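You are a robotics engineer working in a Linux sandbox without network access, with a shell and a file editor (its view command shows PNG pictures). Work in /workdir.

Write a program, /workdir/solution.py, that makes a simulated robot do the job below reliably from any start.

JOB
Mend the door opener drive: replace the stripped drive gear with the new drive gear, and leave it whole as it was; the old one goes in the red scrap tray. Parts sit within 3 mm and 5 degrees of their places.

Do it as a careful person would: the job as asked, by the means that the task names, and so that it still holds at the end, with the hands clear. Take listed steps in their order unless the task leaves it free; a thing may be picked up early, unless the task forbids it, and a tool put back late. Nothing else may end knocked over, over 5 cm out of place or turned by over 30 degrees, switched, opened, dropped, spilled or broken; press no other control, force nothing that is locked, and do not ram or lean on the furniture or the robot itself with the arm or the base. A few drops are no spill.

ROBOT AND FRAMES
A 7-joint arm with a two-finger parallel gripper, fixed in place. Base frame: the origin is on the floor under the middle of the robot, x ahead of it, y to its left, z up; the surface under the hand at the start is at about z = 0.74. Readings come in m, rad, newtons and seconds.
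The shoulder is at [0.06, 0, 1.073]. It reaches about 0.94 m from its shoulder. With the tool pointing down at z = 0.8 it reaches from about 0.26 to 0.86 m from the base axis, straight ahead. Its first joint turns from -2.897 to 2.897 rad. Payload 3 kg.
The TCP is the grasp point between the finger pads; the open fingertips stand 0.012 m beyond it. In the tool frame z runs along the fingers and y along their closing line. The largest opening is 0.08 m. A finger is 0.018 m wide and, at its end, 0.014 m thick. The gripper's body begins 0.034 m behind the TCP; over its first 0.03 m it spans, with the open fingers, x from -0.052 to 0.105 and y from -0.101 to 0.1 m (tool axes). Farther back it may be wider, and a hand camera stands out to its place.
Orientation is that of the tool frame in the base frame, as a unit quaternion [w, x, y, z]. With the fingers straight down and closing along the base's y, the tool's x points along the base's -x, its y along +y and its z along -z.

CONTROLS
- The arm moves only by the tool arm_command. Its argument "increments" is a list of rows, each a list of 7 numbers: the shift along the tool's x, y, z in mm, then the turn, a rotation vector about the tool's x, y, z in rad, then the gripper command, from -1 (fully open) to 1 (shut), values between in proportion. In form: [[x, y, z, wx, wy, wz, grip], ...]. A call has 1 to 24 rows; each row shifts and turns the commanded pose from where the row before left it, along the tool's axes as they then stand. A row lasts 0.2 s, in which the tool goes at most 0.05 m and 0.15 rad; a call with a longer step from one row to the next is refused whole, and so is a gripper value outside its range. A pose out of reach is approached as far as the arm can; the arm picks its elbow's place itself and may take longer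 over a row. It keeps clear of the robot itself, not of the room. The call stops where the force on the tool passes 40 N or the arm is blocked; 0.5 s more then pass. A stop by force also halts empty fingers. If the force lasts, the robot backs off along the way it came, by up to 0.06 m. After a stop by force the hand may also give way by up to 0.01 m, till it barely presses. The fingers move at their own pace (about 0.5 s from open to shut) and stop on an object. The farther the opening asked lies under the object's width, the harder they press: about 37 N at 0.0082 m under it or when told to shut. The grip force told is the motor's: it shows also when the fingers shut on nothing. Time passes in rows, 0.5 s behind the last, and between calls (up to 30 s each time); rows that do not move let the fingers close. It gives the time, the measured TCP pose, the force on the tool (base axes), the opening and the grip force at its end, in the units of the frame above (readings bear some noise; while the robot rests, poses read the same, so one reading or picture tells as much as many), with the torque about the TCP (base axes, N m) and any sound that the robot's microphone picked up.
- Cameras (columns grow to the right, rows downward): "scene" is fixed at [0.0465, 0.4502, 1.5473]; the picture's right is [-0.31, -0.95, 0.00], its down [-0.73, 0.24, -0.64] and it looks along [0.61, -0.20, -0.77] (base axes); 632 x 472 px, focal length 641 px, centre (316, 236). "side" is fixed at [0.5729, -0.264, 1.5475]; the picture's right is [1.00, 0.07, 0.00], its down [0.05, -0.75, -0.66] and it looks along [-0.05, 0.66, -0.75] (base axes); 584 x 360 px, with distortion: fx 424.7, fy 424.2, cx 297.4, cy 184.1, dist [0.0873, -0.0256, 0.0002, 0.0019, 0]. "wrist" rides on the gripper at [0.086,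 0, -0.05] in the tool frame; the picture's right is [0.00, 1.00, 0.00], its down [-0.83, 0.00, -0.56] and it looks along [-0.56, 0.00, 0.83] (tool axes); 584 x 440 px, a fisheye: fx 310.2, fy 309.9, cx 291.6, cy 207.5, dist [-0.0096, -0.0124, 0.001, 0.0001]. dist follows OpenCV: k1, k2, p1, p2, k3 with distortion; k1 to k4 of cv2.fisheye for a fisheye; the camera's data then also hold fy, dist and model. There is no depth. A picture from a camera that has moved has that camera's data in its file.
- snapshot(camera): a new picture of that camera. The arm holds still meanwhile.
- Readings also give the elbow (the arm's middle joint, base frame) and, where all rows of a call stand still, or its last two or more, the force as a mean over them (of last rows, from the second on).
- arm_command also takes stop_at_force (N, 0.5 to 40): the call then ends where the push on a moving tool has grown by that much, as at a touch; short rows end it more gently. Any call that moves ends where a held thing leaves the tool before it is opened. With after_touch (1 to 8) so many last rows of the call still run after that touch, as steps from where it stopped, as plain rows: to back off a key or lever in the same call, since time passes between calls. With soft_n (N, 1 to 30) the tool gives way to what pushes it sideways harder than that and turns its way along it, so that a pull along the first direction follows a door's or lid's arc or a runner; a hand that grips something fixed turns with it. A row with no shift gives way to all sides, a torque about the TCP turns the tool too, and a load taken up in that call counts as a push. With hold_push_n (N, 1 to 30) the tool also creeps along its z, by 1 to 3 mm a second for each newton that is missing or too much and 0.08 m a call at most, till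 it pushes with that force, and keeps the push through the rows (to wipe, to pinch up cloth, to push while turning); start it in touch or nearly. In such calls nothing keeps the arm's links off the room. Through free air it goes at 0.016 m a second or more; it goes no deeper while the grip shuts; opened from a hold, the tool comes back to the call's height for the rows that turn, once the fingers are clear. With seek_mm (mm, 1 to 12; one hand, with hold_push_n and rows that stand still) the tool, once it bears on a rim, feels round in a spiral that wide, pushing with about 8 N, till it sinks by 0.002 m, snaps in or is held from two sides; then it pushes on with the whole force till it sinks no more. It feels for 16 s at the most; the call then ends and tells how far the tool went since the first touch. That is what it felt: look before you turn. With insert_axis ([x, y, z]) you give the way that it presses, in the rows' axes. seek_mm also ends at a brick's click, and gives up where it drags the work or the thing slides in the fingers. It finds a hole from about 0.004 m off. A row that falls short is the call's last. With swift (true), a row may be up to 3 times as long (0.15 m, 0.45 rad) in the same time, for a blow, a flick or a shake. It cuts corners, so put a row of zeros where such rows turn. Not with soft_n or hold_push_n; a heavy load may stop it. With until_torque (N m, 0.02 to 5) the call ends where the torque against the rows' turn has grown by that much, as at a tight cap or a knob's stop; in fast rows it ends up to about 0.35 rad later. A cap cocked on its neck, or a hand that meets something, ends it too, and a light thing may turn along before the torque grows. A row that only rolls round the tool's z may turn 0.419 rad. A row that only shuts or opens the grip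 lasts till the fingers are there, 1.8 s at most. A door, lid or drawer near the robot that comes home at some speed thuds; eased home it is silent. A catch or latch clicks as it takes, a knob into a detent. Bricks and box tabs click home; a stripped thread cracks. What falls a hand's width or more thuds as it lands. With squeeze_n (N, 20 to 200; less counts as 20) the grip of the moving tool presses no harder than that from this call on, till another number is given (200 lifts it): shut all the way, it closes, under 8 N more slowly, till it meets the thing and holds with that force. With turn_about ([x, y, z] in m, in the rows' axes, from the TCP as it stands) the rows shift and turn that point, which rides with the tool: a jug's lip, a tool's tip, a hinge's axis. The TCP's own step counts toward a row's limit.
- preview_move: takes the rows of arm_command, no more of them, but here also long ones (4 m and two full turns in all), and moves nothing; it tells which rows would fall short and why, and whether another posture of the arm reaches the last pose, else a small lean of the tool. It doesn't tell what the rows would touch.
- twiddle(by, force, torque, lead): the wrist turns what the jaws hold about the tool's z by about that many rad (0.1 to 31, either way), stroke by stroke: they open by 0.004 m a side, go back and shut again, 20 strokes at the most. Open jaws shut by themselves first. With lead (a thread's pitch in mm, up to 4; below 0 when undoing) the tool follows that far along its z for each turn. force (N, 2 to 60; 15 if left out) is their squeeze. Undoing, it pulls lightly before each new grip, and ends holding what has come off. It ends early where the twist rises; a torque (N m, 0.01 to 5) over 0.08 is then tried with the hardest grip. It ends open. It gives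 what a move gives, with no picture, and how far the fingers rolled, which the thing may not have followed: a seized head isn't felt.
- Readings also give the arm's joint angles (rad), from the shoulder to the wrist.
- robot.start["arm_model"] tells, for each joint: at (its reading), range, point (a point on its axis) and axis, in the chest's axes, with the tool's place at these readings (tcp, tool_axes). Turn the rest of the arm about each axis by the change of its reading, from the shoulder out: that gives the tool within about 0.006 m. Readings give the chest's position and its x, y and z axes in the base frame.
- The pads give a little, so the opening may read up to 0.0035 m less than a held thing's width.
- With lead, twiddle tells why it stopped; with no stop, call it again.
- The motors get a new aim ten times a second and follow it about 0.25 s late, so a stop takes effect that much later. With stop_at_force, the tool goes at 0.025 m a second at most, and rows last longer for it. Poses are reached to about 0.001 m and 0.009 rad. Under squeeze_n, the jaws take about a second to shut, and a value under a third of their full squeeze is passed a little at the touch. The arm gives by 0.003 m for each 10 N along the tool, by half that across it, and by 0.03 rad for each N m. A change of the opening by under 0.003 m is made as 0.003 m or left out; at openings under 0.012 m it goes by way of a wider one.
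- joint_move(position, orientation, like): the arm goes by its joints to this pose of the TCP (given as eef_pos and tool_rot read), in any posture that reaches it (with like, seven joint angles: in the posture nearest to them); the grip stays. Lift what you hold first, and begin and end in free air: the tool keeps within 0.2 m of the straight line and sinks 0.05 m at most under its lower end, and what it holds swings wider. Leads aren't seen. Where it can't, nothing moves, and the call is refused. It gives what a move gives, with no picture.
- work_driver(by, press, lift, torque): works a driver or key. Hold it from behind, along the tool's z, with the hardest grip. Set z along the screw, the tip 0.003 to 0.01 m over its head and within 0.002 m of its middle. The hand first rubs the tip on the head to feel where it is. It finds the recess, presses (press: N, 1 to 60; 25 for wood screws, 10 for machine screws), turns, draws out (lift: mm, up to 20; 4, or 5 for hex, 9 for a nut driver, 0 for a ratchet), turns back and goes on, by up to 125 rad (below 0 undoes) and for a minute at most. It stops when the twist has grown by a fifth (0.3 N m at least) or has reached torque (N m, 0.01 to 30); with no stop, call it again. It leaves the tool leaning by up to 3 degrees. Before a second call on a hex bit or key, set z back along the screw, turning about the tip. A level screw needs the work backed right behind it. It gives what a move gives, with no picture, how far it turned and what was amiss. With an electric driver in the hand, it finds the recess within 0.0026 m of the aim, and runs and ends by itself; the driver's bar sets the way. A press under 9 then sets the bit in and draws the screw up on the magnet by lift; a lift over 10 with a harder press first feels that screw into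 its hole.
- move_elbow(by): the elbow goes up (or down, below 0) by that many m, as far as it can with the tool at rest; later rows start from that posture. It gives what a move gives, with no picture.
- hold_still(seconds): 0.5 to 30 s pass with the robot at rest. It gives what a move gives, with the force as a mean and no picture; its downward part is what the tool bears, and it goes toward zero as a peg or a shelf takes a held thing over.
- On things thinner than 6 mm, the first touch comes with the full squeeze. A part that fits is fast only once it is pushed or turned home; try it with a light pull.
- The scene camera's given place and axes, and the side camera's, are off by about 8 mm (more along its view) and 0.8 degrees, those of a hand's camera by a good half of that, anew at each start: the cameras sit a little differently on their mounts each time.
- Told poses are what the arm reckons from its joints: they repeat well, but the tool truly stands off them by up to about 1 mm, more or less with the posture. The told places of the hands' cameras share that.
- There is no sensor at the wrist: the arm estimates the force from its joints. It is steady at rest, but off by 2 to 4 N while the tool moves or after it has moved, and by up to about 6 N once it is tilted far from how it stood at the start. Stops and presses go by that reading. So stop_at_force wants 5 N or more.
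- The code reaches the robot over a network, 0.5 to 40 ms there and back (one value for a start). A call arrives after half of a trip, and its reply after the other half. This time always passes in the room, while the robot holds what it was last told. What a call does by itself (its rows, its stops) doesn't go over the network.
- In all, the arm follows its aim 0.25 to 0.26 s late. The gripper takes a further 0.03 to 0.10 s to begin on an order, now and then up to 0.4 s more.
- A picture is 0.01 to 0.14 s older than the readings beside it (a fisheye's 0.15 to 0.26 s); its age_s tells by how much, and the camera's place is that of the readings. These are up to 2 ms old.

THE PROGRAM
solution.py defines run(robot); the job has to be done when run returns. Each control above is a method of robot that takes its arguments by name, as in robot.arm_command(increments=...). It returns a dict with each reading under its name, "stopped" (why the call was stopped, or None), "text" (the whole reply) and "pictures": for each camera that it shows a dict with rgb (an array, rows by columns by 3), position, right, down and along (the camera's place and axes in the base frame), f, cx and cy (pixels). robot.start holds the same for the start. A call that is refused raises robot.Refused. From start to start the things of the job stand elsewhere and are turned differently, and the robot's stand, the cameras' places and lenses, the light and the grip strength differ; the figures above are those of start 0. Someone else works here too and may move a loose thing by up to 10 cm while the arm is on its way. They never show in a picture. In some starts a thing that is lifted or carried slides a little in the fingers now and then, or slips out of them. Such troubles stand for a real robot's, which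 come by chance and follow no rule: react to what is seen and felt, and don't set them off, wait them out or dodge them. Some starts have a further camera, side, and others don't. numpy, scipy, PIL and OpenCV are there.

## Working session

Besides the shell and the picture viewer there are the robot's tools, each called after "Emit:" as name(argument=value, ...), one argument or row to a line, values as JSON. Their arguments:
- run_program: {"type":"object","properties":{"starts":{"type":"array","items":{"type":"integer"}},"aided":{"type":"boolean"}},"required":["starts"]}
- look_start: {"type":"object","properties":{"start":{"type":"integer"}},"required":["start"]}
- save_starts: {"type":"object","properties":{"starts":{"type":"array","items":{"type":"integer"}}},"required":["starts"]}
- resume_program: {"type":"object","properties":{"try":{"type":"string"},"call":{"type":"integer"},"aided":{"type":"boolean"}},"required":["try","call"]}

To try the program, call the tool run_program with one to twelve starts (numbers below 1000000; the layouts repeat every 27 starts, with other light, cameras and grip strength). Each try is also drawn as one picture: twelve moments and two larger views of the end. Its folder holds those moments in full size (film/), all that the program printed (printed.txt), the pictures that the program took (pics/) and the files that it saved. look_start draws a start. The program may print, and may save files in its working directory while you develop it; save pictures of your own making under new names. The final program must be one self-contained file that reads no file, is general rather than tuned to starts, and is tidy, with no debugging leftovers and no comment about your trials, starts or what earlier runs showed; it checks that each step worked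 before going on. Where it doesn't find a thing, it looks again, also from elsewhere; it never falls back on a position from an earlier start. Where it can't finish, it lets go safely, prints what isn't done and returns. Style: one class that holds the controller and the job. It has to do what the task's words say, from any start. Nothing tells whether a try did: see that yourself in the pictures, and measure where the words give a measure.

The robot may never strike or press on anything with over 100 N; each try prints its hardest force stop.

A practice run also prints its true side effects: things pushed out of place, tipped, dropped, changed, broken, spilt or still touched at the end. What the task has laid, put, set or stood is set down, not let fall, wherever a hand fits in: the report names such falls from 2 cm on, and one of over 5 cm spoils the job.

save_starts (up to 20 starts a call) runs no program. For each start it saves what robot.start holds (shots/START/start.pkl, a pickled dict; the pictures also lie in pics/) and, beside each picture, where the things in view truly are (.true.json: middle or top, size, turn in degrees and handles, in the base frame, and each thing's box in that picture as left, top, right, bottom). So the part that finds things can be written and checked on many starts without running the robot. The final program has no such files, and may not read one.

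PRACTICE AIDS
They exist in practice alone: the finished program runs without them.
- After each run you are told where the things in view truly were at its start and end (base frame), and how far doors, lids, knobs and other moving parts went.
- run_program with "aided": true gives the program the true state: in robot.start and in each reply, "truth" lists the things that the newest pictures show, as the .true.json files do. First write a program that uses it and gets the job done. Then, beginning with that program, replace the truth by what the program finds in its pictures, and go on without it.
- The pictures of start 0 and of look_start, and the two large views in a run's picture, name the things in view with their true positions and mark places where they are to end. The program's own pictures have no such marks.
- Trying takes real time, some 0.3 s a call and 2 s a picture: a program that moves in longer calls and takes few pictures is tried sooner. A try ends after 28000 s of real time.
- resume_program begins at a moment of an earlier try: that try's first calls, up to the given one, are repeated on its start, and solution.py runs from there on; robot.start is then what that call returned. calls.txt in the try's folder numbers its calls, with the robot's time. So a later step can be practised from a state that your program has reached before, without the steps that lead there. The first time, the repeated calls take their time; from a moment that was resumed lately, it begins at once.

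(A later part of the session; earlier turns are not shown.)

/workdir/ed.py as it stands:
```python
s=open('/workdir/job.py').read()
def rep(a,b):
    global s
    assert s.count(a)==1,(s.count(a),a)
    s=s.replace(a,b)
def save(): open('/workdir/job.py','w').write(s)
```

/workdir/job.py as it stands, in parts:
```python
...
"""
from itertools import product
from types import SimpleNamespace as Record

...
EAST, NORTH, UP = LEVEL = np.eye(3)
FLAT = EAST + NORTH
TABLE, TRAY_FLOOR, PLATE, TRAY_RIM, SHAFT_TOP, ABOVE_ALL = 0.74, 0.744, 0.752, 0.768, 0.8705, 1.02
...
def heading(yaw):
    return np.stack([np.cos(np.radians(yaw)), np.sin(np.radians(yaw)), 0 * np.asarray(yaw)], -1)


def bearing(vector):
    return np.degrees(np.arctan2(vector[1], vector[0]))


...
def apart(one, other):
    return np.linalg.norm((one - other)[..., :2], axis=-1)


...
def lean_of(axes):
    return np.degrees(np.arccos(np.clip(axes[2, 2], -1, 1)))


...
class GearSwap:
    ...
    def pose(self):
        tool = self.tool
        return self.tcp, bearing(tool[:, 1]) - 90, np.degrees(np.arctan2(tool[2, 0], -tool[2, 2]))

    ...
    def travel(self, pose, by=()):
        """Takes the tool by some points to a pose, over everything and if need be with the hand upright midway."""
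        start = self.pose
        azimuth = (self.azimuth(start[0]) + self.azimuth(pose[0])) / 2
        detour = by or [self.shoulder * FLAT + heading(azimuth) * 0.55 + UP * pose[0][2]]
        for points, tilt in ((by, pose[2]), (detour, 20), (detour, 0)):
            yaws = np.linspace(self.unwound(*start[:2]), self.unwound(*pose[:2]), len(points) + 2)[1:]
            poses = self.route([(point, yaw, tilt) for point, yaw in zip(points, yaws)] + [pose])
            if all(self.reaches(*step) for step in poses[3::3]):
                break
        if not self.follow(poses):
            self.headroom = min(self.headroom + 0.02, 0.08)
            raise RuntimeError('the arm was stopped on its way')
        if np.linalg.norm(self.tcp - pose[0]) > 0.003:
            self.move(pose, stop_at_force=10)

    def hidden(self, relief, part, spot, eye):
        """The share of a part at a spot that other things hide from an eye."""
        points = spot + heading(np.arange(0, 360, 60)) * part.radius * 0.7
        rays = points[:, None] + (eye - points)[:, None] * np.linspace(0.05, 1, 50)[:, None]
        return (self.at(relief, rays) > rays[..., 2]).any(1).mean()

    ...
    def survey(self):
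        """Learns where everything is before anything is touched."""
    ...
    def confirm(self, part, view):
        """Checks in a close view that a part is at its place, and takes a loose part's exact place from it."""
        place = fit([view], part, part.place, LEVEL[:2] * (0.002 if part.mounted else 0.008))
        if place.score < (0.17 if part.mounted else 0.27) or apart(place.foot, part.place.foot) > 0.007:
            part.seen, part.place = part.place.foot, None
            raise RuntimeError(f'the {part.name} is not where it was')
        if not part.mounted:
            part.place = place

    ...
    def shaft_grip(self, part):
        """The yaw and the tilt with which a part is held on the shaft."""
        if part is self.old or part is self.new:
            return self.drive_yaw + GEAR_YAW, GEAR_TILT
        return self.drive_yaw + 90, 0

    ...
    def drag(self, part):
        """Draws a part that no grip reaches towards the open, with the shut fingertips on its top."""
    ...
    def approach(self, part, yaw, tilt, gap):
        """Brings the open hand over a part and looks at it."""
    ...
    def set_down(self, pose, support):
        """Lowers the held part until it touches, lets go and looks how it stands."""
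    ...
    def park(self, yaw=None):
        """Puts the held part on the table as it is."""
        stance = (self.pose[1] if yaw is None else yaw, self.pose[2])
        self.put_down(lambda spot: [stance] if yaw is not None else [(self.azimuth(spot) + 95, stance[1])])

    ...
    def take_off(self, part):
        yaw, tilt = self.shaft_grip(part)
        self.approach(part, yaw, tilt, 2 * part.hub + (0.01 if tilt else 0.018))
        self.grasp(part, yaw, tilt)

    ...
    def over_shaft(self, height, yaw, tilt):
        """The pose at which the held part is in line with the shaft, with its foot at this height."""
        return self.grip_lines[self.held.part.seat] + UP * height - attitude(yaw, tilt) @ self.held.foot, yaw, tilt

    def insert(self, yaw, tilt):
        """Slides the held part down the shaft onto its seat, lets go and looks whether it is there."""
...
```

```bash
cd /workdir && sed -n 830,1300p job.py
```

```text
        for cost, yaw, tilt in options:
            point, width = grip_of(part, part.place, yaw, tilt)
            eye = point + UP * HOVER + attitude(yaw, tilt) @ CAMERA
            cost += 2 * self.hidden(reliefs[0.002], part, middle_of(part, part.place), eye)
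            for spare in (0.016, 0.008):
                room = self.room(reliefs, hand_points(width + spare), (point, yaw, tilt))
                if room:
                    ranked.append((cost + 0.004 / room + 0.008 / spare, yaw, tilt, width + spare))
        for _, yaw, tilt, gap in sorted(ranked):
            point = grip_of(part, part.place, yaw, tilt)[0]
            if self.reaches(point, yaw, tilt) and self.reaches(point + UP * HOVER, yaw, tilt):
                return yaw, tilt, gap
        return None

    def pick_up(self, part, cost):
        """Takes a loose part across its axis, in the way for which a cost of yaw and tilt is least."""
        lying = 20 < lean_of(part.place.axes) < 160
        yaws = bearing(part.place.axes[:, 2]) + np.arange(0, 360, 180) if lying else self.drive_yaw + np.arange(0, 360, 15)
        grip = self.choose_grip(part, [(cost(yaw, tilt), yaw, tilt) for yaw in yaws for tilt in TILTS])
        if not grip:
            self.make_room(part)
            raise RuntimeError(f'the hand did not fit round the {part.name}')
        self.approach(part, *grip)
        self.grasp(part, *grip[:2])
        return grip[:2]

    def make_room(self, part):
        """Moves a part that is hemmed in to the open table with any grip that fits, or else a neighbour of it."""
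        near = [other for other in self.parts
                if other is part or other.place and not other.mounted and other is not self.old
                and apart(other.place.foot, part.place.foot) < 0.12]
        for other in sorted(near, key=lambda other: apart(other.place.foot, part.place.foot)):
            options = [(abs(tilt) / 40 + abs(np.sin(np.radians(2 * off))), bearing(other.place.axes[:, 2]) + off, tilt)
                       for off in range(0, 360, 15) for tilt in TILTS]
            grip = self.choose_grip(other, options)
            if grip:
                self.approach(other, *grip)
                self.grasp(other, *grip[:2])
                return self.park()
        self.drag(part)

    def drag(self, part):
        """Draws a part that no grip reaches towards the open, with the shut fingertips on its top."""
        place, reliefs, points = part.place, self.reliefs(part), hand_points(0)
        top = middle_of(part, place) * FLAT + UP * corners_of(part, place)[:, 2].max()
        space = depth_in(self.table & (reliefs[0.002] < place.support + 0.004))
        paths = heading(np.arange(0, 360, 15))[:, None] * np.linspace(0, 0.03, 5)[:, None]
        path, ranked = paths[self.at(space, top + paths).sum(1).argmax()], []
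        for yaw, tilt, ahead in product(self.drive_yaw + np.arange(0, 360, 15), TILTS, (0, 1)):
            offsets = points @ attitude(yaw, tilt).T
            point = top + path[ahead] - offsets[offsets[:, 2] < offsets[:, 2].min() + 0.001].mean(0)
            room = min(self.room(reliefs, points, (point + step, yaw, tilt)) for step in path)
            if room:
                ranked.append((0.004 / room + abs(tilt) / 40 + ahead, (point, yaw, tilt)))
        point, yaw, tilt = self.in_reach(ranked, f'the fingers do not get at the {part.name}')
        self.gap = 0
        self.travel((point + UP * 0.02, yaw, tilt))
        part.seen, part.place = top + path[-1], None
        self.move((point - UP * 0.004, yaw, tilt), 0.003, stop_at_force=6)
        self.nudge(-UP * 0.0015)
        self.nudge(path[-1] - UP * 0.0015, stop_at_force=15)
        self.nudge(UP * HOVER, stride=0.01)

    def approach(self, part, yaw, tilt, gap):
        """Brings the open hand over a part and looks at it."""
        point = grip_of(part, part.place, yaw, tilt)[0] + UP * HOVER
        point[2] = max(point[2], 0.905 if part.mounted else 0)
        self.gap = min(gap, 0.08)
        self.travel((point, yaw, tilt))
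        view = self.look()
        if part.mounted or self.hidden(self.relief(part), part, middle_of(part, part.place), view.eye) < 0.2:
            self.confirm(part, view)
        if part is self.new and not part.mounted and lean_of(part.place.axes) < 1:
            self.keyway = keyway_yaw(view, part)

    def grasp(self, part, yaw, tilt):
        """Comes down on a part from above, takes it and lifts it off its support."""
        place = part.place
        point, width = grip_of(part, place, yaw, tilt)
        above = (point + UP * (0.025 if not part.mounted else SHAFT_TOP + 0.024 - point[2]), yaw, tilt)
        arrived = self.move(above, stop_at_force=10)
        self.settle(above)
        arrived = arrived and self.move((point, yaw, tilt), 0.005, stop_at_force=8)
        if arrived or self.tcp[2] < point[2] + 0.002:
            self.set_jaws(0)
        part.seen, part.place = place.foot, None
        if not THINNEST < self.reading['opening'] < width + 0.003:
            self.let_go(width + 0.012)
            raise RuntimeError(f'the fingers did not close on the {part.name}')
        axes = self.tool.T @ place.axes
        if abs(axes[1, 2]) < 0.35:
            axes = Rotation.align_vectors(axes[:, 2] * [1, 0, 1], axes[:, 2])[0].as_matrix() @ axes
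        sideways = (point - self.tcp) @ self.tool[:, 1]
        self.held = Record(part=part, foot=(place.foot - self.tcp) @ self.tool - NORTH * sideways, axes=axes,
                           upright=lean_of(place.axes) < 1)
        if part.mounted:
            self.grip_lines.setdefault(part.seat, (self.tcp + self.tool @ self.held.foot) * FLAT)
            self.draw_off()
        else:
            self.nudge(UP * 0.012, stride=0.004)

    def draw_off(self):
        """Pulls the held part straight up and off the shaft."""
        part, (point, yaw, tilt) = self.held.part, self.pose
        clear = point + UP * (SHAFT_TOP + 0.018 - self.held_foot()[2])
        part.mounted = False
        if not self.follow(self.between(self.pose, (point + UP * 0.02, yaw, tilt), 0.002)
                           + self.between((point + UP * 0.02, yaw, tilt), (clear, yaw, tilt), 0.008)):
            self.let_go(2 * part.hub + 0.012)
            raise RuntimeError(f'the {part.name} sticks on the shaft')

    def held_foot(self):
        return self.tcp + self.tool @ self.held.foot

    def let_go(self, gap):
        """Opens the fingers and lifts the hand clear."""
        self.held = None
        self.set_jaws(gap)
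        near_shaft = apart(self.tcp, self.shaft) < 0.03
        self.nudge(UP * (max(0.912 - self.tcp[2], 0.02) if near_shaft else HOVER), stride=0.01)

    def check_hold(self, view):
        """Measures how far the held part has slid down in the fingers, and allows for it."""
        held = self.held
        guess = Record(foot=self.held_foot() - UP * 0.006, axes=self.tool @ held.axes, support=0)
        place = fit([view], held.part, guess, [UP * 0.009], 0.0005)
        slide = self.held_foot()[2] - place.foot[2]
        if place.score > 0.15 and slide > 0.002:
            held.foot = held.foot - slide * self.tool[2]
        return place.score > 0.15 and slide < 0.008

    def release_pose(self, spot, support, yaw, tilt):
        """The pose at which the held part has its middle over a spot, and it or the hand touches the support."""
        held, tool = self.held, attitude(yaw, tilt)
        middle = tool @ (held.foot + held.axes[:, 2] * held.part.height / 2)
        return (spot - middle) * FLAT + UP * (support - (self.bulk() @ tool[2]).min()), yaw, tilt

    def free_spots(self, part, near):
        """Places on the open table, well off its edges and off other things, the handiest first."""
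        free = self.free & (self.relief(part) < TABLE + 0.001)
        space, inland = depth_in(free), depth_in(self.table)
        cost = apart(self.grid, near) + apart(self.grid, self.shaft) + 3 * np.maximum(0.2 - inland, 0)
        cost += 4 * np.maximum(part.radius + 0.06 - space, 0)
        chosen = (slice(None, None, 8),) * 2
        usable = ((space > part.radius + 0.025) & (inland > 0.07) & (self.layout[..., 0] < 0))[chosen]
        return self.grid[chosen][usable][np.argsort(cost[chosen][usable])]

    def put_down(self, stances):
        """Stands the held part on a free spot. stances(spot) gives (yaw, tilt) pairs at which the hand has to fit
        there: the first to let go, the others to take the part again."""
        part, reliefs = self.held.part, self.reliefs()
        points = hand_points(self.reading['opening'] + 0.018)
        for spot in self.free_spots(part, self.tcp):
            first, *others = stances(spot)
            pose = self.release_pose(spot, TABLE, *first)
            poses = [pose] + [(spot + UP * (TABLE + part.grip + 0.004), *other) for other in others]
            if all(self.room(reliefs, points, each) > 0.01 and self.reaches(*each) for each in poses):
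                self.travel((pose[0] + UP * 0.04, *pose[1:]))
                return self.set_down(pose, TABLE)
        raise RuntimeError(f'there is no room to put the {part.name} down')

    def set_down(self, pose, support):
        """Lowers the held part until it touches, lets go and looks how it stands."""
        part, (point, yaw, tilt) = self.held.part, pose
        self.move((point + UP * 0.018, yaw, tilt), stop_at_force=6)
        self.move((point - UP * 0.005, yaw, tilt), 0.003, stop_at_force=6)
        if self.tcp[2] > point[2] + 0.016:
            self.free[apart(self.grid, point) < 0.04] = False
            self.nudge(UP * 0.02, stride=0.005)
            raise RuntimeError(f'something is in the way of the {part.name}')
        axes, upright = self.tool @ self.held.axes, self.held.upright
        spot = part.seen = self.held_foot() + axes[:, 2] * part.height / 2
        part.fell = False
        self.let_go(self.reading['opening'] + 0.018)
        if upright and lean_of(axes) < 15:
            part.place = resting(part, turned(bearing(axes[:, 0])), spot, support)
            self.confirm(part, self.look())
        elif not self.inspect(part, resting(part, axes, spot, support)):
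            raise RuntimeError(f'the {part.name} did not stay where it was put')

    def park(self, yaw=None):
        """Puts the held part on the table as it is."""
        stance = (self.pose[1] if yaw is None else yaw, self.pose[2])
        self.put_down(lambda spot: [stance] if yaw is not None else [(self.azimuth(spot) + 95, stance[1])])

    def stand_up(self, part):
        """Turns a fallen part towards upright by as much as the hand can lean between taking it and letting go."""
        axis = part.place.axes[:, 2]

        def swing(yaw, tilt):
            lean = np.degrees(np.arctan2(axis @ heading(yaw), axis[2]))
            leans = (180, -180) if abs(lean) > 160 else (lean,)
            left, goal = min((abs(each + goal - tilt), goal) for each in leans
                             for goal in [np.clip(tilt - each, min(TILTS), max(TILTS))])
            return (left, goal) if left < 35 or abs(goal - tilt) >= 60 else (abs(lean), tilt)

        yaw, tilt = self.pick_up(part, lambda yaw, tilt: swing(yaw, tilt)[0] / 15 + abs(tilt) / 200)
        tilts = swing(yaw, tilt)[1], min(TILTS), max(TILTS)
        self.put_down(lambda spot: [(self.azimuth(spot) + 95, each) for each in tilts])

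    # ------------------------------------------------------------------------------------------ steps of the job

    def take_off(self, part):
        yaw, tilt = self.shaft_grip(part)
        self.approach(part, yaw, tilt, 2 * part.hub + (0.01 if tilt else 0.018))
        self.grasp(part, yaw, tilt)

    def set_aside(self, part):
        """One move towards having a part stand on the table; True once it does."""
        if part.mounted:
            self.take_off(part)
            self.park(self.shaft_grip(part)[0])
        elif lean_of(part.place.axes) > 1:
            self.stand_up(part)
        elif part.place.support > TABLE + 0.001:
            self.restage(part)
        else:
            return True
        return False

    def restage(self, part):
        """Moves an upright part to where the hand can take it as it has to hold it on the shaft."""
        shaft_yaw, shaft_tilt = self.shaft_grip(part)
        if part is not self.new:
            yaw, tilt = self.pick_up(part, lambda yaw, tilt: abs(tilt) / 20 + abs(wrap(yaw - shaft_yaw)) / 200)
            return self.put_down(lambda spot: [(self.azimuth(spot) + 95 if tilt else shaft_yaw, tilt), (shaft_yaw, 0)])

        def release_yaw(yaw, spot):
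            return yaw + self.azimuth(spot) + 105 - self.keyed_yaw()

        def awkwardness(yaw, tilt):
            off = wrap(yaw + 105 - self.keyed_yaw(), -150)
            usual = (45, 110) if tilt == 0 else (90, 40)
            return abs(tilt) / 40 + (abs(off - usual[0]) / usual[1]) ** 4

        yaw, tilt = self.pick_up(part, awkwardness)
        if awkwardness(yaw, tilt) > 3:
            return self.park()
        self.put_down(lambda spot: [(release_yaw(yaw, spot), tilt), (self.azimuth(spot) + 105, shaft_tilt)])

    def keyed_yaw(self):
        """The yaw at which to take the new gear so that its keyway will meet the key."""
        return self.keyway - KEY_YAW + GEAR_YAW

    def scrap(self, part):
        """One move towards having a part lie in the scrap tray; True once it does."""
        if part.mounted:
            self.take_off(part)
        else:
            self.find_tray()
            offset = (middle_of(part, part.place) - self.tray.middle) @ self.tray.axes[:, :2]
            if np.all(abs(offset) < TRAY_HALF - 0.025) and not part.fell:
                return True
            self.pick_up(part, lambda yaw, tilt: abs(tilt) / 20)
        by = [self.shaft + self.drive @ [x, -0.108, TABLE] for x in (0.04, 0.21)
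              if (self.tcp - self.shaft) @ self.drive[:, 0] < x - 0.02]
        for _ in range(4):
            pose = self.tray_pose()
            self.travel((pose[0] + UP * 0.06, *pose[1:]), by)
            seen, by = tray_in(self.look(), self.grid[::2, ::2] + UP * TRAY_RIM), ()
            if seen.score > 0.1 and apart(seen.middle, self.tray.middle) < 0.016:
                self.set_down(pose, TRAY_FLOOR)
                return False
            self.find_tray()
        raise RuntimeError('the scrap tray does not stay in its place')

    def tray_pose(self):
        """The pose at which to let go over the tray: one with room for the hand and little turning."""
        reliefs, points = self.reliefs(), hand_points(self.reading['opening'] + 0.018)
        _, yaw, tilt = self.pose
        yaw, ranked = self.unwound(self.tcp, yaw), []
        for option in self.azimuth(self.tray.middle) + np.arange(-140, 200, 10):
            for lean in (tilt, tilt * 0.7, tilt * 0.4):
                pose = self.release_pose(self.tray.middle, TRAY_FLOOR, option, lean)
                room = self.room(reliefs, points, pose)
                if room > 0.005:
                    ranked.append((0.02 / room + abs(option - yaw) / 300 + abs(lean - tilt) / 6, pose))
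        return self.in_reach(ranked, 'the hand does not fit over the scrap tray')

    def mount(self, part):
        """One move towards having a part on its seat; True once it is."""
        shaft_yaw, tilt = self.shaft_grip(part)
        if part.mounted:
            keyed = part is not self.new or abs(wrap(self.keyed_yaw() - shaft_yaw)) < 4
            if part.place.foot[2] < part.seat + 0.0035 and keyed and (part is not self.cap or self.snapped):
                return True
            self.take_off(part)
            self.park(None if tilt else shaft_yaw)
            return False
        if not self.set_aside(part):
            return False
        if part is self.new:
            view = self.look_at(middle_of(part, part.place), 0.15)
            self.confirm(part, view)
            self.keyway = keyway_yaw(view, part)
            options = [(0, self.keyed_yaw(), tilt)]
        else:
            options = [(abs(off) / 60, shaft_yaw + off, tilt) for off in range(-165, 181, 15)]
        grip = self.choose_grip(part, options)
        if not grip:
            self.restage(part)
            return False
        self.approach(part, *grip)
        yaw = self.keyed_yaw() if part is self.new else grip[0]
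        if abs(wrap(yaw - grip[0])) > 6:
            raise RuntimeError('the keyway is not where it seemed to be')
        self.grasp(part, yaw, tilt)
        self.insert(shaft_yaw, tilt)
        return False

    def over_shaft(self, height, yaw, tilt):
        """The pose at which the held part is in line with the shaft, with its foot at this height."""
        return self.grip_lines[self.held.part.seat] + UP * height - attitude(yaw, tilt) @ self.held.foot, yaw, tilt

    def insert(self, yaw, tilt):
        """Slides the held part down the shaft onto its seat, lets go and looks whether it is there."""
        part = self.held.part
        self.travel(self.over_shaft(SHAFT_TOP + 0.02, yaw, tilt))
        if not self.check_hold(self.look()):
            raise RuntimeError(f'the {part.name} has shifted in the fingers')
        self.move(self.over_shaft(SHAFT_TOP + 0.004, yaw, tilt), 0.005, stop_at_force=7)
        self.settle(self.over_shaft(SHAFT_TOP + 0.004, yaw, tilt))
        for twist in (0, 0, 0, 3, -6, 9, -12, 6):
            height = self.held_foot()[2]
            if height < part.seat + 0.003:
                break
            if twist and height > SHAFT_TOP - 0.003:
                self.follow([self.pose] * 3, hold_push_n=8, seek_mm=4, insert_axis=(-self.tool[2]).tolist())
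            elif twist and part is self.new:
                self.nudge(UP * 0.001, twist)
            self.nudge(UP * (part.seat - 0.004 - self.held_foot()[2]), stride=0.003, stop_at_force=7)
        if self.held_foot()[2] > part.seat + 0.008:
            self.held.upright = False
            self.draw_off()
            raise RuntimeError(f'the {part.name} does not go down the shaft')
        if part is self.cap:
            self.press_home()
        self.let_go(2 * part.hub + 0.012)
        part.seen = self.shaft
        self.on_shaft(part)

    def press_home(self):
        """Presses the cap down until it snaps in; if that is not heard, a light pull tells whether it holds."""
        self.snapped = False
        for _ in range(12):
            self.nudge(self.force * FLAT * 0.0002 - UP * 0.0025)
            if self.snapped or self.force[2] > 33:
                break
        height = self.tcp[2]
        self.nudge(UP * (max(self.force[2], 0) / 2200 + (0 if self.snapped else 0.003)))
        self.snapped |= self.tcp[2] < height + 0.001 and self.force[2] < -3

    def persist(self, step, part):
        """Repeats the moves of a step until it is done, first finding anew whatever part has been lost."""
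        for _ in range(ATTEMPTS):
            try:
                if self.held:
                    self.park()
                if not all(each.place or self.find(each) for each in self.parts):
                    break
                if step(part):
                    return
            except (RuntimeError, self.robot.Refused) as trouble:
                print(f'Trying again: {trouble}.')
        lost = [each for each in self.parts if not each.place]
        raise RuntimeError(f'the {lost[0].name} is lost' if lost else f'the {part.name} cannot be brought to its place')

    def withdraw(self):
        """Puts down what the hand still holds and lifts it clear."""
        try:
            if self.held:
                self.park()
            self.nudge(UP * max(0.98 - self.tcp[2], 0), stride=0.02)
        except (RuntimeError, self.robot.Refused) as trouble:
            print(f'The hand could not be withdrawn: {trouble}.')

    def run(self):
        steps = [(self.set_aside, part, 'take off') for part in (self.cap, self.limit, self.collar)]
        steps += [(self.scrap, self.old, 'scrap')]
        steps += [(self.mount, part, 'fit') for part in (self.new, self.collar, self.limit, self.cap)]
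        try:
            self.survey()
            while steps:
                self.persist(*steps[0][:2])
                steps.pop(0)
            print('The drive is mended and the stripped gear is in the scrap tray.')
        except (RuntimeError, self.robot.Refused) as trouble:
            print(f'Stopped: {trouble}. Not done: ' + ', '.join(f'{verb} the {part.name}' for _, part, verb in steps))
        self.withdraw()


def run(robot):
    GearSwap(robot).run()
```

```bash
cd /workdir && cat tracer.py hooks.py tr.py sh.sh ed.py; cat solution.py; ls runs | tail -30
```

```text
"""Development wrapper: runs job.py and writes trace.txt and log.pkl into the run's folder."""
import pickle, time, traceback, functools, importlib
import numpy as np
import job
np.set_printoptions(precision=4,suppress=True,linewidth=200)
def fmt(a):
    if isinstance(a,job.Record):
        if hasattr(a,'name'): return a.name
        if hasattr(a,'foot') and hasattr(a,'support'):
            return f"P({np.round(a.foot,4)} lean {job.lean_of(a.axes):.0f} brg {job.bearing(a.axes[:,2]):.0f} sup {a.support:.3f} sc {getattr(a,'score',-9):.2f})"
        if hasattr(a,'picture'): return f"view{a.picture.get('no')}"
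        if hasattr(a,'middle'): return f"tray({a.middle} {job.bearing(a.axes[:,0]):.0f} {a.score:.2f})"
        return 'rec'
    if isinstance(a,(list,tuple)): return '('+', '.join(fmt(x) for x in a[:6])+')'
    if isinstance(a,np.ndarray): return str(np.round(a,4)) if a.size<=6 else 'arr'
    if isinstance(a,(float,np.floating)): return f'{a:.4g}'
    if callable(a): return getattr(a,'__name__','fn')
    return str(a)[:40]
METHODS='survey find_drive calibrate find_tray sightings inspect on_shaft find confirm choose_grip approach grasp draw_off let_go check_hold put_down set_down park stand_up take_off set_aside restage pick_up make_room drag scrap tray_pose mount insert press_home persist withdraw look_at travel'.split()
def run(robot,hook=None,drop=0,most=4,only=None):
    out=open('trace.txt','w',buffering=1); log=[]; depth=[0]; n=[0]; stack=[]
    def say(s): out.write('  '*depth[0]+s+'\n')
    dropped={}; rng=np.random.default_rng(int(time.time()*1000)%2**31+int(abs(sum(robot.start['joint angles']))*1000))
    class Proxy:
        start=robot.start; Refused=robot.Refused
        def __getattr__(s,name):
            def call(**kw):
                rows=kw.get('increments',[])
                if (drop and j.held and j.gap==0 and len(rows)>=7 and len(kw)==1 and sum(dropped.values())<most and dropped.get(j.held.part.name,0)<2
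                        and (not only or any(o in j.held.part.name for o in only))
                        and ('draw_off' not in stack or rng.random()<.3) and rng.random()<drop):
                    dropped[j.held.part.name]=dropped.get(j.held.part.name,0)+1
                    k=int(rng.integers(2,min(len(rows)-1,19))); g=1-(j.reading['opening']+.007)/.04
                    kw=dict(increments=rows[:k]+[r_[:6]+[g] for r_ in rows[k:k+2]]+[[0]*6+[g]]*2+[[0]*6+[1]]); say(f'INJECT drop {j.held.part.name}')
                r=getattr(robot,name)(**kw); n[0]+=1
                if name=='snapshot':
                    for c,p in r['pictures'].items():
                        p['no']=n[0]
                        log.append(dict(no=n[0],cam=c,pic=p,tag='/'.join(stack),p=j.reading['eef_pos'],rot=j.reading['tool_rot'],opening=j.reading['opening'],truth=r.get('truth'),fix=j.fix.copy(),shaft=j.shaft.copy(),yaw=j.drive_yaw))
                    say(f'#{n[0]} snap')
                else:
                    o={k:v for k,v in kw.items() if k not in('increments','squeeze_n')}
                    say(f"#{n[0]} t={r['clock']:.0f} {name[:3]} {len(kw.get('increments',[]))}r {o or ''} -> {r['eef_pos']} F{r['force']} o{r['opening']} {r['stopped'] or ''} {r.get('heard') or ''}")
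                    if 'heard' in r['text'] and not r.get('heard'): say('HEARD? '+str(list(r))+r['text'][-200:])
                return r
            return call
    def wrapm(name,f,method=True):
        @functools.wraps(f)
        def g(*a,**k):
            say(f"> {name}({', '.join(fmt(x) for x in a[method:])})"); depth[0]+=1; stack.append(name); t=time.process_time()
            try: r=f(*a,**k)
            except Exception as e:
                depth[0]-=1; stack.pop(); say(f'! {name}: {e!r}'); raise
            depth[0]-=1; stack.pop()
            if r is not None: say(f'< {name} = {fmt(r)}'+(f' [{time.process_time()-t:.1f}s]' if time.process_time()-t>1 else ''))
            return r
        return g
    importlib.reload(job)
    for m in METHODS+getattr(job,'EXTRA',[]):
        if hasattr(job.GearSwap,m): setattr(job.GearSwap,m,wrapm(m,getattr(job.GearSwap,m)))
    for m in 'identify loosen keyway_yaw plate_yaw tray_in'.split(): setattr(job,m,wrapm(m,getattr(job,m),False))
    fit0=job.fit
    def fit(*a,**k):
        r=fit0(*a,**k)
        if stack and stack[-1] in('confirm','check_hold','find_drive'): say('fit '+fmt(r))
        return r
    job.fit=fit
    job.print=lambda *a:(say('PRINT '+' '.join(map(str,a))),'Trying' in a[0] or print(a[0][:60]))
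    best0=job.best_of
    def best_of(p):
        r=best0(p)
        if stack and stack[-1]=='on_shaft': say('best '+fmt(r))
        return r
    job.best_of=best_of
    j=job.GearSwap(Proxy())
    try:
        (hook or (lambda j:j.run()))(j)
    except Exception:
        say(traceback.format_exc()); print(traceback.format_exc()[-600:])
    finally:
        say(f'cpu {time.process_time():.0f}')
        pickle.dump(log,open('log.pkl','wb'))
        pickle.dump({k:v for k,v in j.__dict__.items() if k not in('robot','grid','layout')},open('state.pkl','wb'))
import numpy as np, job
from job import UP
def plant(j,part,u,n,yaw=90):
    """Practice only: lets a part go over a spot of the drive, as low as the hand gets."""
    if part.mounted: j.take_off(part)
    else: j.pick_up(part,lambda y,t:abs(t)/20)
    spot=j.shaft+j.drive@[u,n,0]; tilt=j.pose[2]; rel=job.cv2.dilate(j.relief(),job.disc(2)); pts=j.bulk()
    z,y=min((j.lowest(rel,pts,(spot,j.drive_yaw+y,tilt)),y) for y in range(30,200,15))
    j.travel((spot+UP*(z+.04),j.drive_yaw+y,tilt)); j.move((spot+UP*(z+.004),j.drive_yaw+y,tilt),.005,stop_at_force=6)
    part.seen=j.tcp; j.held=None; j.set_jaws(j.reading['opening']+.006); j.nudge(UP*.04,stride=.01)
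    job.print(f'Trying planted {part.name} {u} {n}')
def tight(plan):
    def hook(j):
        j.survey()
        for k,spots in plan:
            part=j.parts[k]
            for s in spots:
                plant(j,part,*s)
                try: j.persist(j.set_aside,part)
                except RuntimeError as e: job.print('FAILED '+str(e)); return
    return hook
def dragtest(j):
    j.survey(); part=j.cap
    plant(j,part,-.052,-.035)
    for tilt,press,way in ((0,.0015,(0,-.01,0)),(20,.0015,(0,.01,0)),(50,.0015,(0,-.01,0)),(50,.003,(0,.01,0)),(50,.0015,(-.008,0,0)),(0,.003,(0,-.01,0))):
        part.seen=j.shaft+j.drive@[-.055,-.035,0]; j.find(part); before=(part.place.foot-j.shaft)@j.drive
        top=part.place.foot+UP*part.height; yaw=j.drive_yaw+180; off=job.hand_points(0)@job.attitude(yaw,tilt).T
        point=top-off[off[:,2]<off[:,2].min()+.001].mean(0); j.gap=0
        j.travel((point+UP*.02,yaw,tilt)); j.move((point-UP*.004,yaw,tilt),.003,stop_at_force=6); a=j.tcp
        j.nudge(j.drive@way-UP*press,stride=.002) if 0 else j.follow([(a-UP*press,yaw,tilt)]*2+j.between((a-UP*press,yaw,tilt),(a-UP*press+j.drive@way,yaw,tilt),.002))
        F=j.force; b=j.tcp; j.nudge(UP*.05,stride=.01); j.set_jaws(.04); v=j.look()
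        p=job.fit([v],part,part.place,job.LEVEL[:2]*.015)
        job.print(f'{tilt} {press} {np.round((b-a)@j.drive*1000,1)} {np.round((p.foot-part.place.foot)@j.drive*1000,1)} F{F[2]}')
import sys,re,glob
KEEP=re.compile(r'PRINT|Traceback|Error|> (persist|stand_up|restage|find\(|insert|park)|< inspect|cpu|HEARD|stopped.*(left|block|40)|snap$ZZ')
for pat in sys.argv[1:]:
  for d in sorted(glob.glob('runs/'+pat),key=lambda d:int(d.split('start')[1])):
    L=open(d+'/trace.txt').read().split('\n'); out=[]; last=''; no=''
    for i,l in enumerate(L):
        l=l.strip()
        m=re.match(r'#(\d+)',l)
        if m: no=m.group(1)
        if l.startswith('< identify'): last=l
        if l.startswith('< loosen') and float(re.search(r'sc (\S+)\)',l).group(1))-.1>float(re.search(r'sc (\S+)\)',last).group(1)): last=l; out.append('LOOSE')
        if l.startswith('> persist'): out.append('\n  '+re.sub(r'.*\((\w+), (\w+).*',r'\1:\2',l)+f'@{no}')
        elif l.startswith('PRINT'): out.append(f'[{no}: '+l[6:].replace('Trying again: the ','').replace(' out of the fingers.','').replace('The drive is mended and the stripped gear is in the scrap tray.','DONE')[:60]+']')
        elif l.startswith('< inspect'):
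            m=re.search(r'P\(\[(.*?)\] lean (\S+) brg (\S+) sup (\S+) sc (\S+)\)',last)
            out.append(f"insp{'+' if 'True' in l else '-'}@{no}({' '.join('%.3f'%float(x) for x in m.group(1).split()[:2])} L{m.group(2)} {m.group(4)[2:]} {m.group(5)})")
        elif re.match(r'> (stand_up|restage|make_room|drag|find\()',l): out.append(l[2:].split('(')[0])
        elif l.startswith('INJECT'): out.append('DROP')
        elif l.startswith('> take_off') and 'mount' in ''.join(o for o in out if o.startswith('\n')): out.append('RETAKE')
        elif 'Traceback' in l: out.append('TRACEBACK')
        elif l.startswith('cpu'): out.append(l)
    t=' '.join(out); t=re.sub(r'( (LOOSE )?insp-@\d+\([^)]*\)){4,}',lambda m:f' insp-x{m.group(0).count("insp")}',t); t=re.sub(r'^find insp\+\S+ \S+ L0 740','',t); t=t.replace('stripped drive gear','old').replace('new drive gear','new').replace('retainer cap','cap').replace('shaft collar','collar').replace('limit gear','limit'); t=re.sub(r'(\n  \w+:\w+@\d+ )+(?=\n)','',t)
    print(d[5:],t)
#!/bin/bash
# usage: sh.sh run from to
awk -v a=$2 -v b=$3 '{ if (match($0,/#[0-9]+/)) n=substr($0,RSTART+1,RLENGTH-1)+0; if (n>=a && n<=b) print }' runs/$1/trace.txt | grep -v -E "${4:-> travel|< look_at|> identify|> sightings|< sightings|> confirm|> check_hold}" | sed -E 's/^ +//; s/stopped in row/STOP/; s/: the force on the tool changed.*//; s/\{.stop_at_force.: /{/; s/ arm / /' | cut -c1-${W:-150}
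s=open('/workdir/job.py').read()
def rep(a,b):
    global s
    assert s.count(a)==1,(s.count(a),a)
    s=s.replace(a,b)
def save(): open('/workdir/job.py','w').write(s)
import sys
sys.path.insert(0, '/workdir')
import tracer, hooks
def run(robot): tracer.run(robot,hooks.dragtest)
015_start12
015_start13
015_start14
015_start15
015_start16
015_start17
015_start19
017_start11
017_start17
017_start20
017_start22
017_start24
017_start25
017_start29
017_start35
018_start100
018_start101
018_start102
018_start103
019_start27
019_start28
019_start30
019_start31
019_start32
019_start33
019_start34
019_start36
023_start32
023_start60
024_start68
```

```bash
cd /workdir && cat o23.py; cat drops.py; cat dv.py
```

```text
from dv import *
j=restore('024_start68'); j.held=None; part=j.cap; part.place=None
for full in (True,False):
    if not full:
        for p in j.parts[:4]: p.place=None
    R={.002:j.reliefs(part)[.002]}; rel=j.relief(); H=hand_points(.031); H0=hand_points(0)
    rel=R[.002]
    poses=[(y,t) for y in j.drive_yaw+np.arange(0,360,15) for t in TILTS]; A={p:attitude(*p) for p in poses}
    Hs={p:H@A[p].T for p in poses}; H0s={p:H0@A[p].T for p in poses}
    ok=lambda pts,point:(j.at(rel,point+pts)-pts[:,2]).max()<=point[2]+.0005
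    print('stack' if full else 'bare')
    for n in np.arange(.09,-.061,-.008):
        row=''
        for u in np.arange(-.074,.1,.006):
            spot=j.shaft+j.drive@[u,n,0]; pl=resting(part,LEVEL,spot,PLATE)
            if np.hypot(u,n)<.024 or (u>.058 and n>-.012) or (u>.072 and n>-.058) or (-.068<u<-.04 and .017<n<.065): row+='#'; continue
            if any(ok(Hs[p],grip_of(part,pl,*p)[0]) for p in poses): row+='.'; continue
            if any(ok(Hs[p],grip_of(part,pl,*p)[0]+heading(p[0])*o+UP*.003) for p in poses for o in (-.007,0,.007)): row+='o'; continue
            if any(ok(H0s[p],pl.foot+UP*.017+heading(a)*r-H0s[p][H0s[p][:,2]<H0s[p][:,2].min()+.001].mean(0)) for p in poses if abs(p[1])<=20 for a,r in [(0,0)]+[(a,.006) for a in range(0,360,90)]): row+='d'; continue
            row+='X'
        print('%6.3f'%n,row)
from dv import *
import re
def table(pats):
  for pat in pats:
    for run in sorted(glob.glob('runs/'+pat)):
        L=load(run[5:]); T=open(run+'/trace.txt').read().split('\n'); e=L[max(L)]; S,D=e['shaft'],turned(e['yaw']); inj=False
        for i,l in enumerate(T):
            m=re.search(r'#(\d+) t=.*-> \[(.*?)\]',l)
            if m: no,p=int(m.group(1)),np.array(eval(m.group(2))); inj='INJECT' in T[i-1]
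            m=re.search(r'PRINT Trying again: the (.*) slipped',l)
            if m:
                seen=[truth(L[n])[m.group(1)] for n in sorted(L) if n>no and m.group(1) in truth(L[n])]
                q=(p-S)@D; r=(np.array(seen[0]['centre'])-S)@D if seen else q*np.nan
                print(f"{run[5:]:12}{no:4} {'inj ' if inj else 'REAL'} {m.group(1)[:8]} at {q[0]:.3f} {q[1]:.3f} {q[2]:.3f} -> {r[0]:.3f} {r[1]:.3f} {r[2]:.3f} tilt {seen[0]['tilt'] if seen else '?'} d {apart(q,r):.3f}")
if __name__=='__main__': table(sys.argv[1:])
import pickle, glob, time, sys
import numpy as np, cv2
import job
from job import *
from tracer import fmt
np.set_printoptions(precision=4,suppress=True,linewidth=200)
def load(run): return {e['no']:e for e in pickle.load(open(f'runs/{run}/log.pkl','rb'))}
class Fake:
    class Refused(Exception): pass
    def __init__(s,k): s.start=pickle.load(open(f"shots/{k if k<200 else k%27}/start.pkl","rb"))
def restore(run):
    j=GearSwap(Fake(int(run.split("start")[1]))); j.__dict__.update(pickle.load(open(f'runs/{run}/state.pkl','rb'))); j.set_drive(j.shaft,j.drive_yaw); return j
def view_of(j,e):
    j.reading=dict(eef_pos=e['p'],tool_rot=e['rot'],opening=e['opening']); v=j.wrist_view(e['pic']); return v
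def bgr(v): return v.picture['rgb'][:,:,::-1].copy()
def gray(a): return np.dstack([np.clip(a*255,0,255).astype(np.uint8)]*3)
def label(im,s):
    im=im.copy(); cv2.putText(im,s,(3,13),0,.42,(0,0,0),3); cv2.putText(im,s,(3,13),0,.42,(0,255,255),1); return im
def overlay(view,part,place,size=260,gamma=.7,dots=True):
    foot,turn=place.foot,place.axes
    c=project(view,foot+turn[:,2]*part.height/2);half=np.hypot(part.radius,part.height/2)*1.6/np.linalg.norm(view.eye-foot)*view.picture['f'];k=size/2/half
    M=np.array([[k,0,size/2-k*c[0]],[0,k,size/2-k*c[1]]]);im=cv2.warpAffine(bgr(view),M,(size,size),flags=cv2.INTER_CUBIC)
    im=(255*(im/255.)**gamma).astype(np.uint8);sh=template(part,turn,view.eye-foot)
    if dots:
        for q in project(view,foot+sh.points)@M[:,:2].T+M[:,2]: cv2.circle(im,(int(round(q[0])),int(round(q[1]))),1,(0,0,255),-1)
    return im
def tiles(ims,cols):
    H=max(i.shape[0] for i in ims);W=max(i.shape[1] for i in ims);rows=(len(ims)+cols-1)//cols
    M=np.zeros((rows*H,cols*W,3),np.uint8)
    for k,i in enumerate(ims): M[k//cols*H:k//cols*H+i.shape[0],k%cols*W:k%cols*W+i.shape[1]]=i
    return M
def truth(e): return {t['name']:t for t in (e['truth'] or [])}
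```

```bash
cd /workdir && python drops.py '019*' '017*' '015*' 2>&1 | tail -50; ls runs | awk -F_ '{print $1}' | sort | uniq -c | tr '\n' ' '
```

```text
019_start27   37 inj  retainer at -0.176 0.017 0.795 -> -0.169 0.007 0.752 tilt 90 d 0.012
019_start27  100 inj  stripped at 0.005 -0.023 0.922 -> 0.086 -0.486 0.062 tilt 0 d 0.470
019_start28   91 inj  new driv at -0.266 0.069 0.809 -> -0.251 0.083 0.756 tilt 0 d 0.021
019_start28  143 inj  shaft co at -0.132 0.002 0.838 -> -0.168 0.002 0.748 tilt 0 d 0.036
019_start28  157 inj  shaft co at -0.060 -0.000 0.875 -> 0.001 -0.000 0.898 tilt 180 d 0.061
019_start28  188 inj  limit ge at -0.022 -0.008 0.911 -> -0.113 -0.046 0.750 tilt 0 d 0.099
019_start28  231 inj  retainer at -0.050 0.009 0.893 -> -0.057 0.018 0.760 tilt 0 d 0.012
019_start30   36 REAL retainer at -0.137 0.026 0.831 -> -0.129 -0.030 0.748 tilt 180 d 0.057
019_start30   87 inj  limit ge at -0.152 0.030 0.807 -> -0.122 0.033 0.750 tilt 0 d 0.030
019_start30  101 inj  shaft co at -0.042 0.007 0.901 -> -0.115 0.004 0.748 tilt 0 d 0.073
019_start30  153 inj  new driv at -0.148 0.012 0.813 -> -0.157 0.020 0.756 tilt 0 d 0.012
019_start30  233 inj  limit ge at -0.166 0.012 0.813 -> -0.161 0.018 0.750 tilt 0 d 0.008
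019_start30  264 inj  retainer at -0.285 0.005 0.792 -> -0.297 0.049 0.748 tilt 180 d 0.046
019_start31   63 inj  shaft co at -0.128 -0.061 0.796 -> -0.115 -0.064 0.751 tilt 90 d 0.014
019_start31  112 inj  stripped at 0.227 -0.104 0.839 -> 0.058 -0.113 0.756 tilt 0 d 0.169
019_start31  145 inj  new driv at -0.267 -0.036 0.809 -> -0.238 -0.046 0.756 tilt 0 d 0.031
019_start33   79 inj  stripped at 0.037 -0.100 0.866 -> -0.117 -0.372 0.021 tilt 138 d 0.312
019_start34   36 inj  retainer at -0.103 0.119 0.805 -> -0.150 0.108 0.748 tilt 180 d 0.047
019_start34  104 inj  limit ge at -0.044 0.050 0.868 -> -0.072 0.141 0.750 tilt 0 d 0.095
019_start34  119 inj  shaft co at -0.025 -0.004 0.907 -> 0.000 -0.001 0.831 tilt 0 d 0.025
019_start34  144 inj  stripped at 0.070 -0.107 0.861 -> 0.044 -0.113 0.756 tilt 0 d 0.027
019_start36   39 inj  retainer at -0.159 -0.014 0.794 -> -0.126 -0.031 0.748 tilt 180 d 0.038
019_start36   68 inj  retainer at -0.336 0.080 0.795 -> -0.317 0.088 0.752 tilt 90 d 0.021
019_start36   96 inj  limit ge at -0.000 -0.000 0.878 -> 0.001 -0.001 0.849 tilt 0 d 0.001
019_start36  133 inj  stripped at 0.015 -0.046 0.920 -> 0.047 -0.082 0.764 tilt 14 d 0.048
019_start36  221 inj  new driv at -0.043 0.011 0.920 -> -0.326 -0.127 0.756 tilt 0 d 0.315
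019_start36  648 REAL retainer at -0.212 0.047 0.796 -> nan nan nan tilt ? d nan
015_start11   34 inj  retainer at 0.000 -0.000 0.895 -> 0.000 0.001 0.870 tilt 0 d 0.001
015_start11   46 inj  retainer at -0.000 -0.001 0.891 -> -0.001 -0.000 0.870 tilt 0 d 0.001
015_start11   79 inj  shaft co at -0.000 0.000 0.853 -> 0.000 0.001 0.831 tilt 0 d 0.000
015_start12  113 inj  shaft co at -0.000 0.000 0.907 -> -0.001 0.001 0.831 tilt 0 d 0.000
015_start12  145 inj  retainer at -0.001 -0.002 0.904 -> -0.042 0.012 0.760 tilt 0 d 0.043
015_start13  126 inj  new driv at -0.016 0.001 0.920 -> 1.606 -0.316 0.021 tilt 137 d 1.653
015_start14   59 inj  shaft co at -0.099 0.013 0.853 -> -0.185 0.009 0.748 tilt 180 d 0.086
015_start14   94 inj  new driv at -0.069 -0.021 0.890 -> -0.095 -0.071 0.756 tilt 180 d 0.057
015_start14  123 inj  new driv at -0.275 0.031 0.813 -> -0.335 -0.013 0.761 tilt 137 d 0.075
015_start16   51 inj  limit ge at -0.000 -0.000 0.880 -> -0.000 0.000 0.849 tilt 0 d 0.000
015_start19   48 inj  limit ge at -0.213 0.043 0.801 -> -0.185 0.069 0.750 tilt 180 d 0.039
015_start19  112 inj  stripped at 0.248 -0.092 0.836 -> 0.196 -0.116 0.756 tilt 0 d 0.057
015_start19  142 inj  stripped at 0.277 -0.081 0.834 -> 0.275 -0.093 0.760 tilt 0 d 0.012
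      1 003       1 004       1 005       1 006       1 007       1 008      12 009       1 010       1 011       1 012       6 013       6 014       8 015       8 017       4 018       8 019       2 023       1 024 
```

```bash
cd /workdir && time python o23.py
```

```text
stack
 0.090 .......dddddddoodddXXX#######
 0.082 .......dddodddoddXXXXX#######
 0.074 .......dddddddoddXXXXX#######
 0.066 ......oXXoXXXXXXXXXXXX#######
 0.058 .#####XXXXXXXXXXXXXXXX#######
 0.050 .#####XXXXXXXXXXXXXXXX#######
 0.042 .#####XXXXXXXXXXXXXXXX#######
 0.034 .#####XXXXXXXXXXXXXXXX#######
 0.026 .#####XXXXXXXXXXXXXXXX#######
 0.018 .#####XXXX#####XXXXXXX#######
 0.010 ...oXXXXX#######XXXXXX#######
 0.002 ....odXXX########XXXXX#######
-0.006 ......oXX########XXXXX#######
-0.014 ......ooXX######XXXXXXXXX####
-0.022 .......oXXX###XXXXXXXXXXX####
-0.030 ........ooXXXXXXXXXXXXXXX####
-0.038 ..........ooooooooooodXXX####
-0.046 .....................oood####
-0.054 .......................oo####
bare
 0.090 .......ooodddooodddXXX#######
 0.082 .......oododddoddXXXXX#######
 0.074 .......oodddddoddXXXXX#######
 0.066 ......odXoXXXXXXXXXXXX#######
 0.058 .#####XXXXXXXXXXXXXXXX#######
 0.050 .#####XXXXXXXXXXXXXXXX#######
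 0.042 .#####XXXXXXXXXXXXXXXX#######
 0.034 .#####XXXXXXXXXXXXXXXX#######
 0.026 .#####XXXXXXXXXXXXXXXX#######
 0.018 .#####XXXX#####XXXXXXX#######
 0.010 .....oXXX#######XXXXXX#######
 0.002 .....oooX########XXXXX#######
-0.006 ........o########XXXXX#######
-0.014 .........o######XXXXXXXXX####
-0.022 ...........###ooooodddXXX####
-0.030 ...................oooXXX####
-0.038 .....................odXX####
-0.046 ......................ood####
-0.054 .........................####
real	0m35.603s
user	0m35.711s
sys	0m0.076s
```

```bash
cd /workdir && cp job.py job_024.py && cat > e2.py <<'EOF'
import ed
from ed import rep, save
rep("from itertools import product\n","")
a=ed.s.index("        self.drag(part)\n"); b=ed.s.index("    def approach(self")
ed.s=ed.s[:a]+"        part.seen, part.place = part.place.foot, None\n\n"+ed.s[b:]
rep("""        lying = 20 < lean_of(part.place.axes) < 160
        yaws = bearing(part.place.axes[:, 2]) + np.arange(0, 360, 180) if lying else self.drive_yaw + np.arange(0, 360, 15)
""","""        yaws = self.drive_yaw + np.arange(0, 360, 15)
        if 20 < lean_of(part.place.axes) < 160:
            yaws = bearing(part.place.axes[:, 2]) + np.array([0, 180])
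""")
rep("""        detour = by or [self.shoulder * FLAT + heading(azimuth) * 0.55 + UP * pose[0][2]]
        for points, tilt in ((by, pose[2]), (detour, 20), (detour, 0)):
""","""        detour = [self.shoulder * FLAT + heading(azimuth) * 0.55 + UP * pose[0][2]]
        for points, tilt in ((by, pose[2]), (by, 20), (by, 0), (detour, 20), (detour, 0)):
""")
rep("""    def hidden(self, relief""","""    def carry(self, pose):
        \"\"\"Takes the held part to a pose; to and from the shaft it goes over the open front of the plate.\"\"\"
        nearer, farther = sorted(apart(point, self.shaft) for point in (self.tcp, pose[0]))
        self.travel(pose, [self.shaft + self.drive @ [-0.07, -0.025, TABLE]] if nearer < 0.03 < 0.09 < farther else ())

    def hidden(self, relief""")
rep("""                self.travel((pose[0] + UP * 0.04, *pose[1:]))
                return self.set_down(pose, TABLE)""","""                self.carry((pose[0] + UP * 0.04, *pose[1:]))
                return self.set_down(pose, TABLE)""")
rep("        self.travel(self.over_shaft(SHAFT_TOP + 0.02, yaw, tilt))","        self.carry(self.over_shaft(SHAFT_TOP + 0.02, yaw, tilt))")
rep("""    def set_aside(self, part):
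        \"\"\"One move towards having a part stand on the table; True once it does.\"\"\"
        if part.mounted:
            self.take_off(part)
            self.park(self.shaft_grip(part)[0])
""","""    def remove(self, part):
        \"\"\"One move towards having a part off the shaft; True once it is.\"\"\"
        if not part.mounted:
            return True
        yaw, tilt = self.shaft_grip(part)
        self.take_off(part)
        self.park(None if tilt else yaw)
        return False

    def set_aside(self, part):
        \"\"\"One move towards having a part stand on the table; True once it does.\"\"\"
        if part.mounted:
            self.remove(part)
""")
rep("""            self.take_off(part)
            self.park(None if tilt else shaft_yaw)
            return False
        if not self.set_aside(part):""","""        if not self.set_aside(part):""")
rep("""        steps = [(self.set_aside, part, 'take off') for part in (self.cap, self.limit, self.collar)]
        steps += [(self.scrap, self.old, 'scrap')]
        steps += [(self.mount, part, 'fit') for part in (self.new, self.collar, self.limit, self.cap)]
        try:
            self.survey()
""","""        upper = self.cap, self.limit, self.collar
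        steps = [(self.remove, part, 'take off') for part in upper] + [(self.scrap, self.old, 'scrap')]
        steps += [(self.set_aside, part, 'lay out') for part in upper]
        steps += [(self.mount, part, 'fit') for part in (self.new, *upper[::-1])]
        try:
            self.prepare()
""")
rep("""    def persist(self, step, part):""","""    def prepare(self):
        \"\"\"Surveys the work, a second time if the first does not work out.\"\"\"
        try:
            self.survey()
        except (RuntimeError, self.robot.Refused) as trouble:
            print(f'Looking again: {trouble}.')
            self.fix = np.zeros(6)
            self.survey()

    def persist(self, step, part):""")
save()
EOF
python e2.py && python -c "import job" && awk 'length>120' job.py; sed -i 's/make_room drag scrap/make_room remove prepare scrap/' tracer.py
cat > solution.py <<'EOF'
import sys
sys.path.insert(0, '/workdir')
import tracer
def run(robot): tracer.run(robot)
EOF
```

```text
(no output)
```

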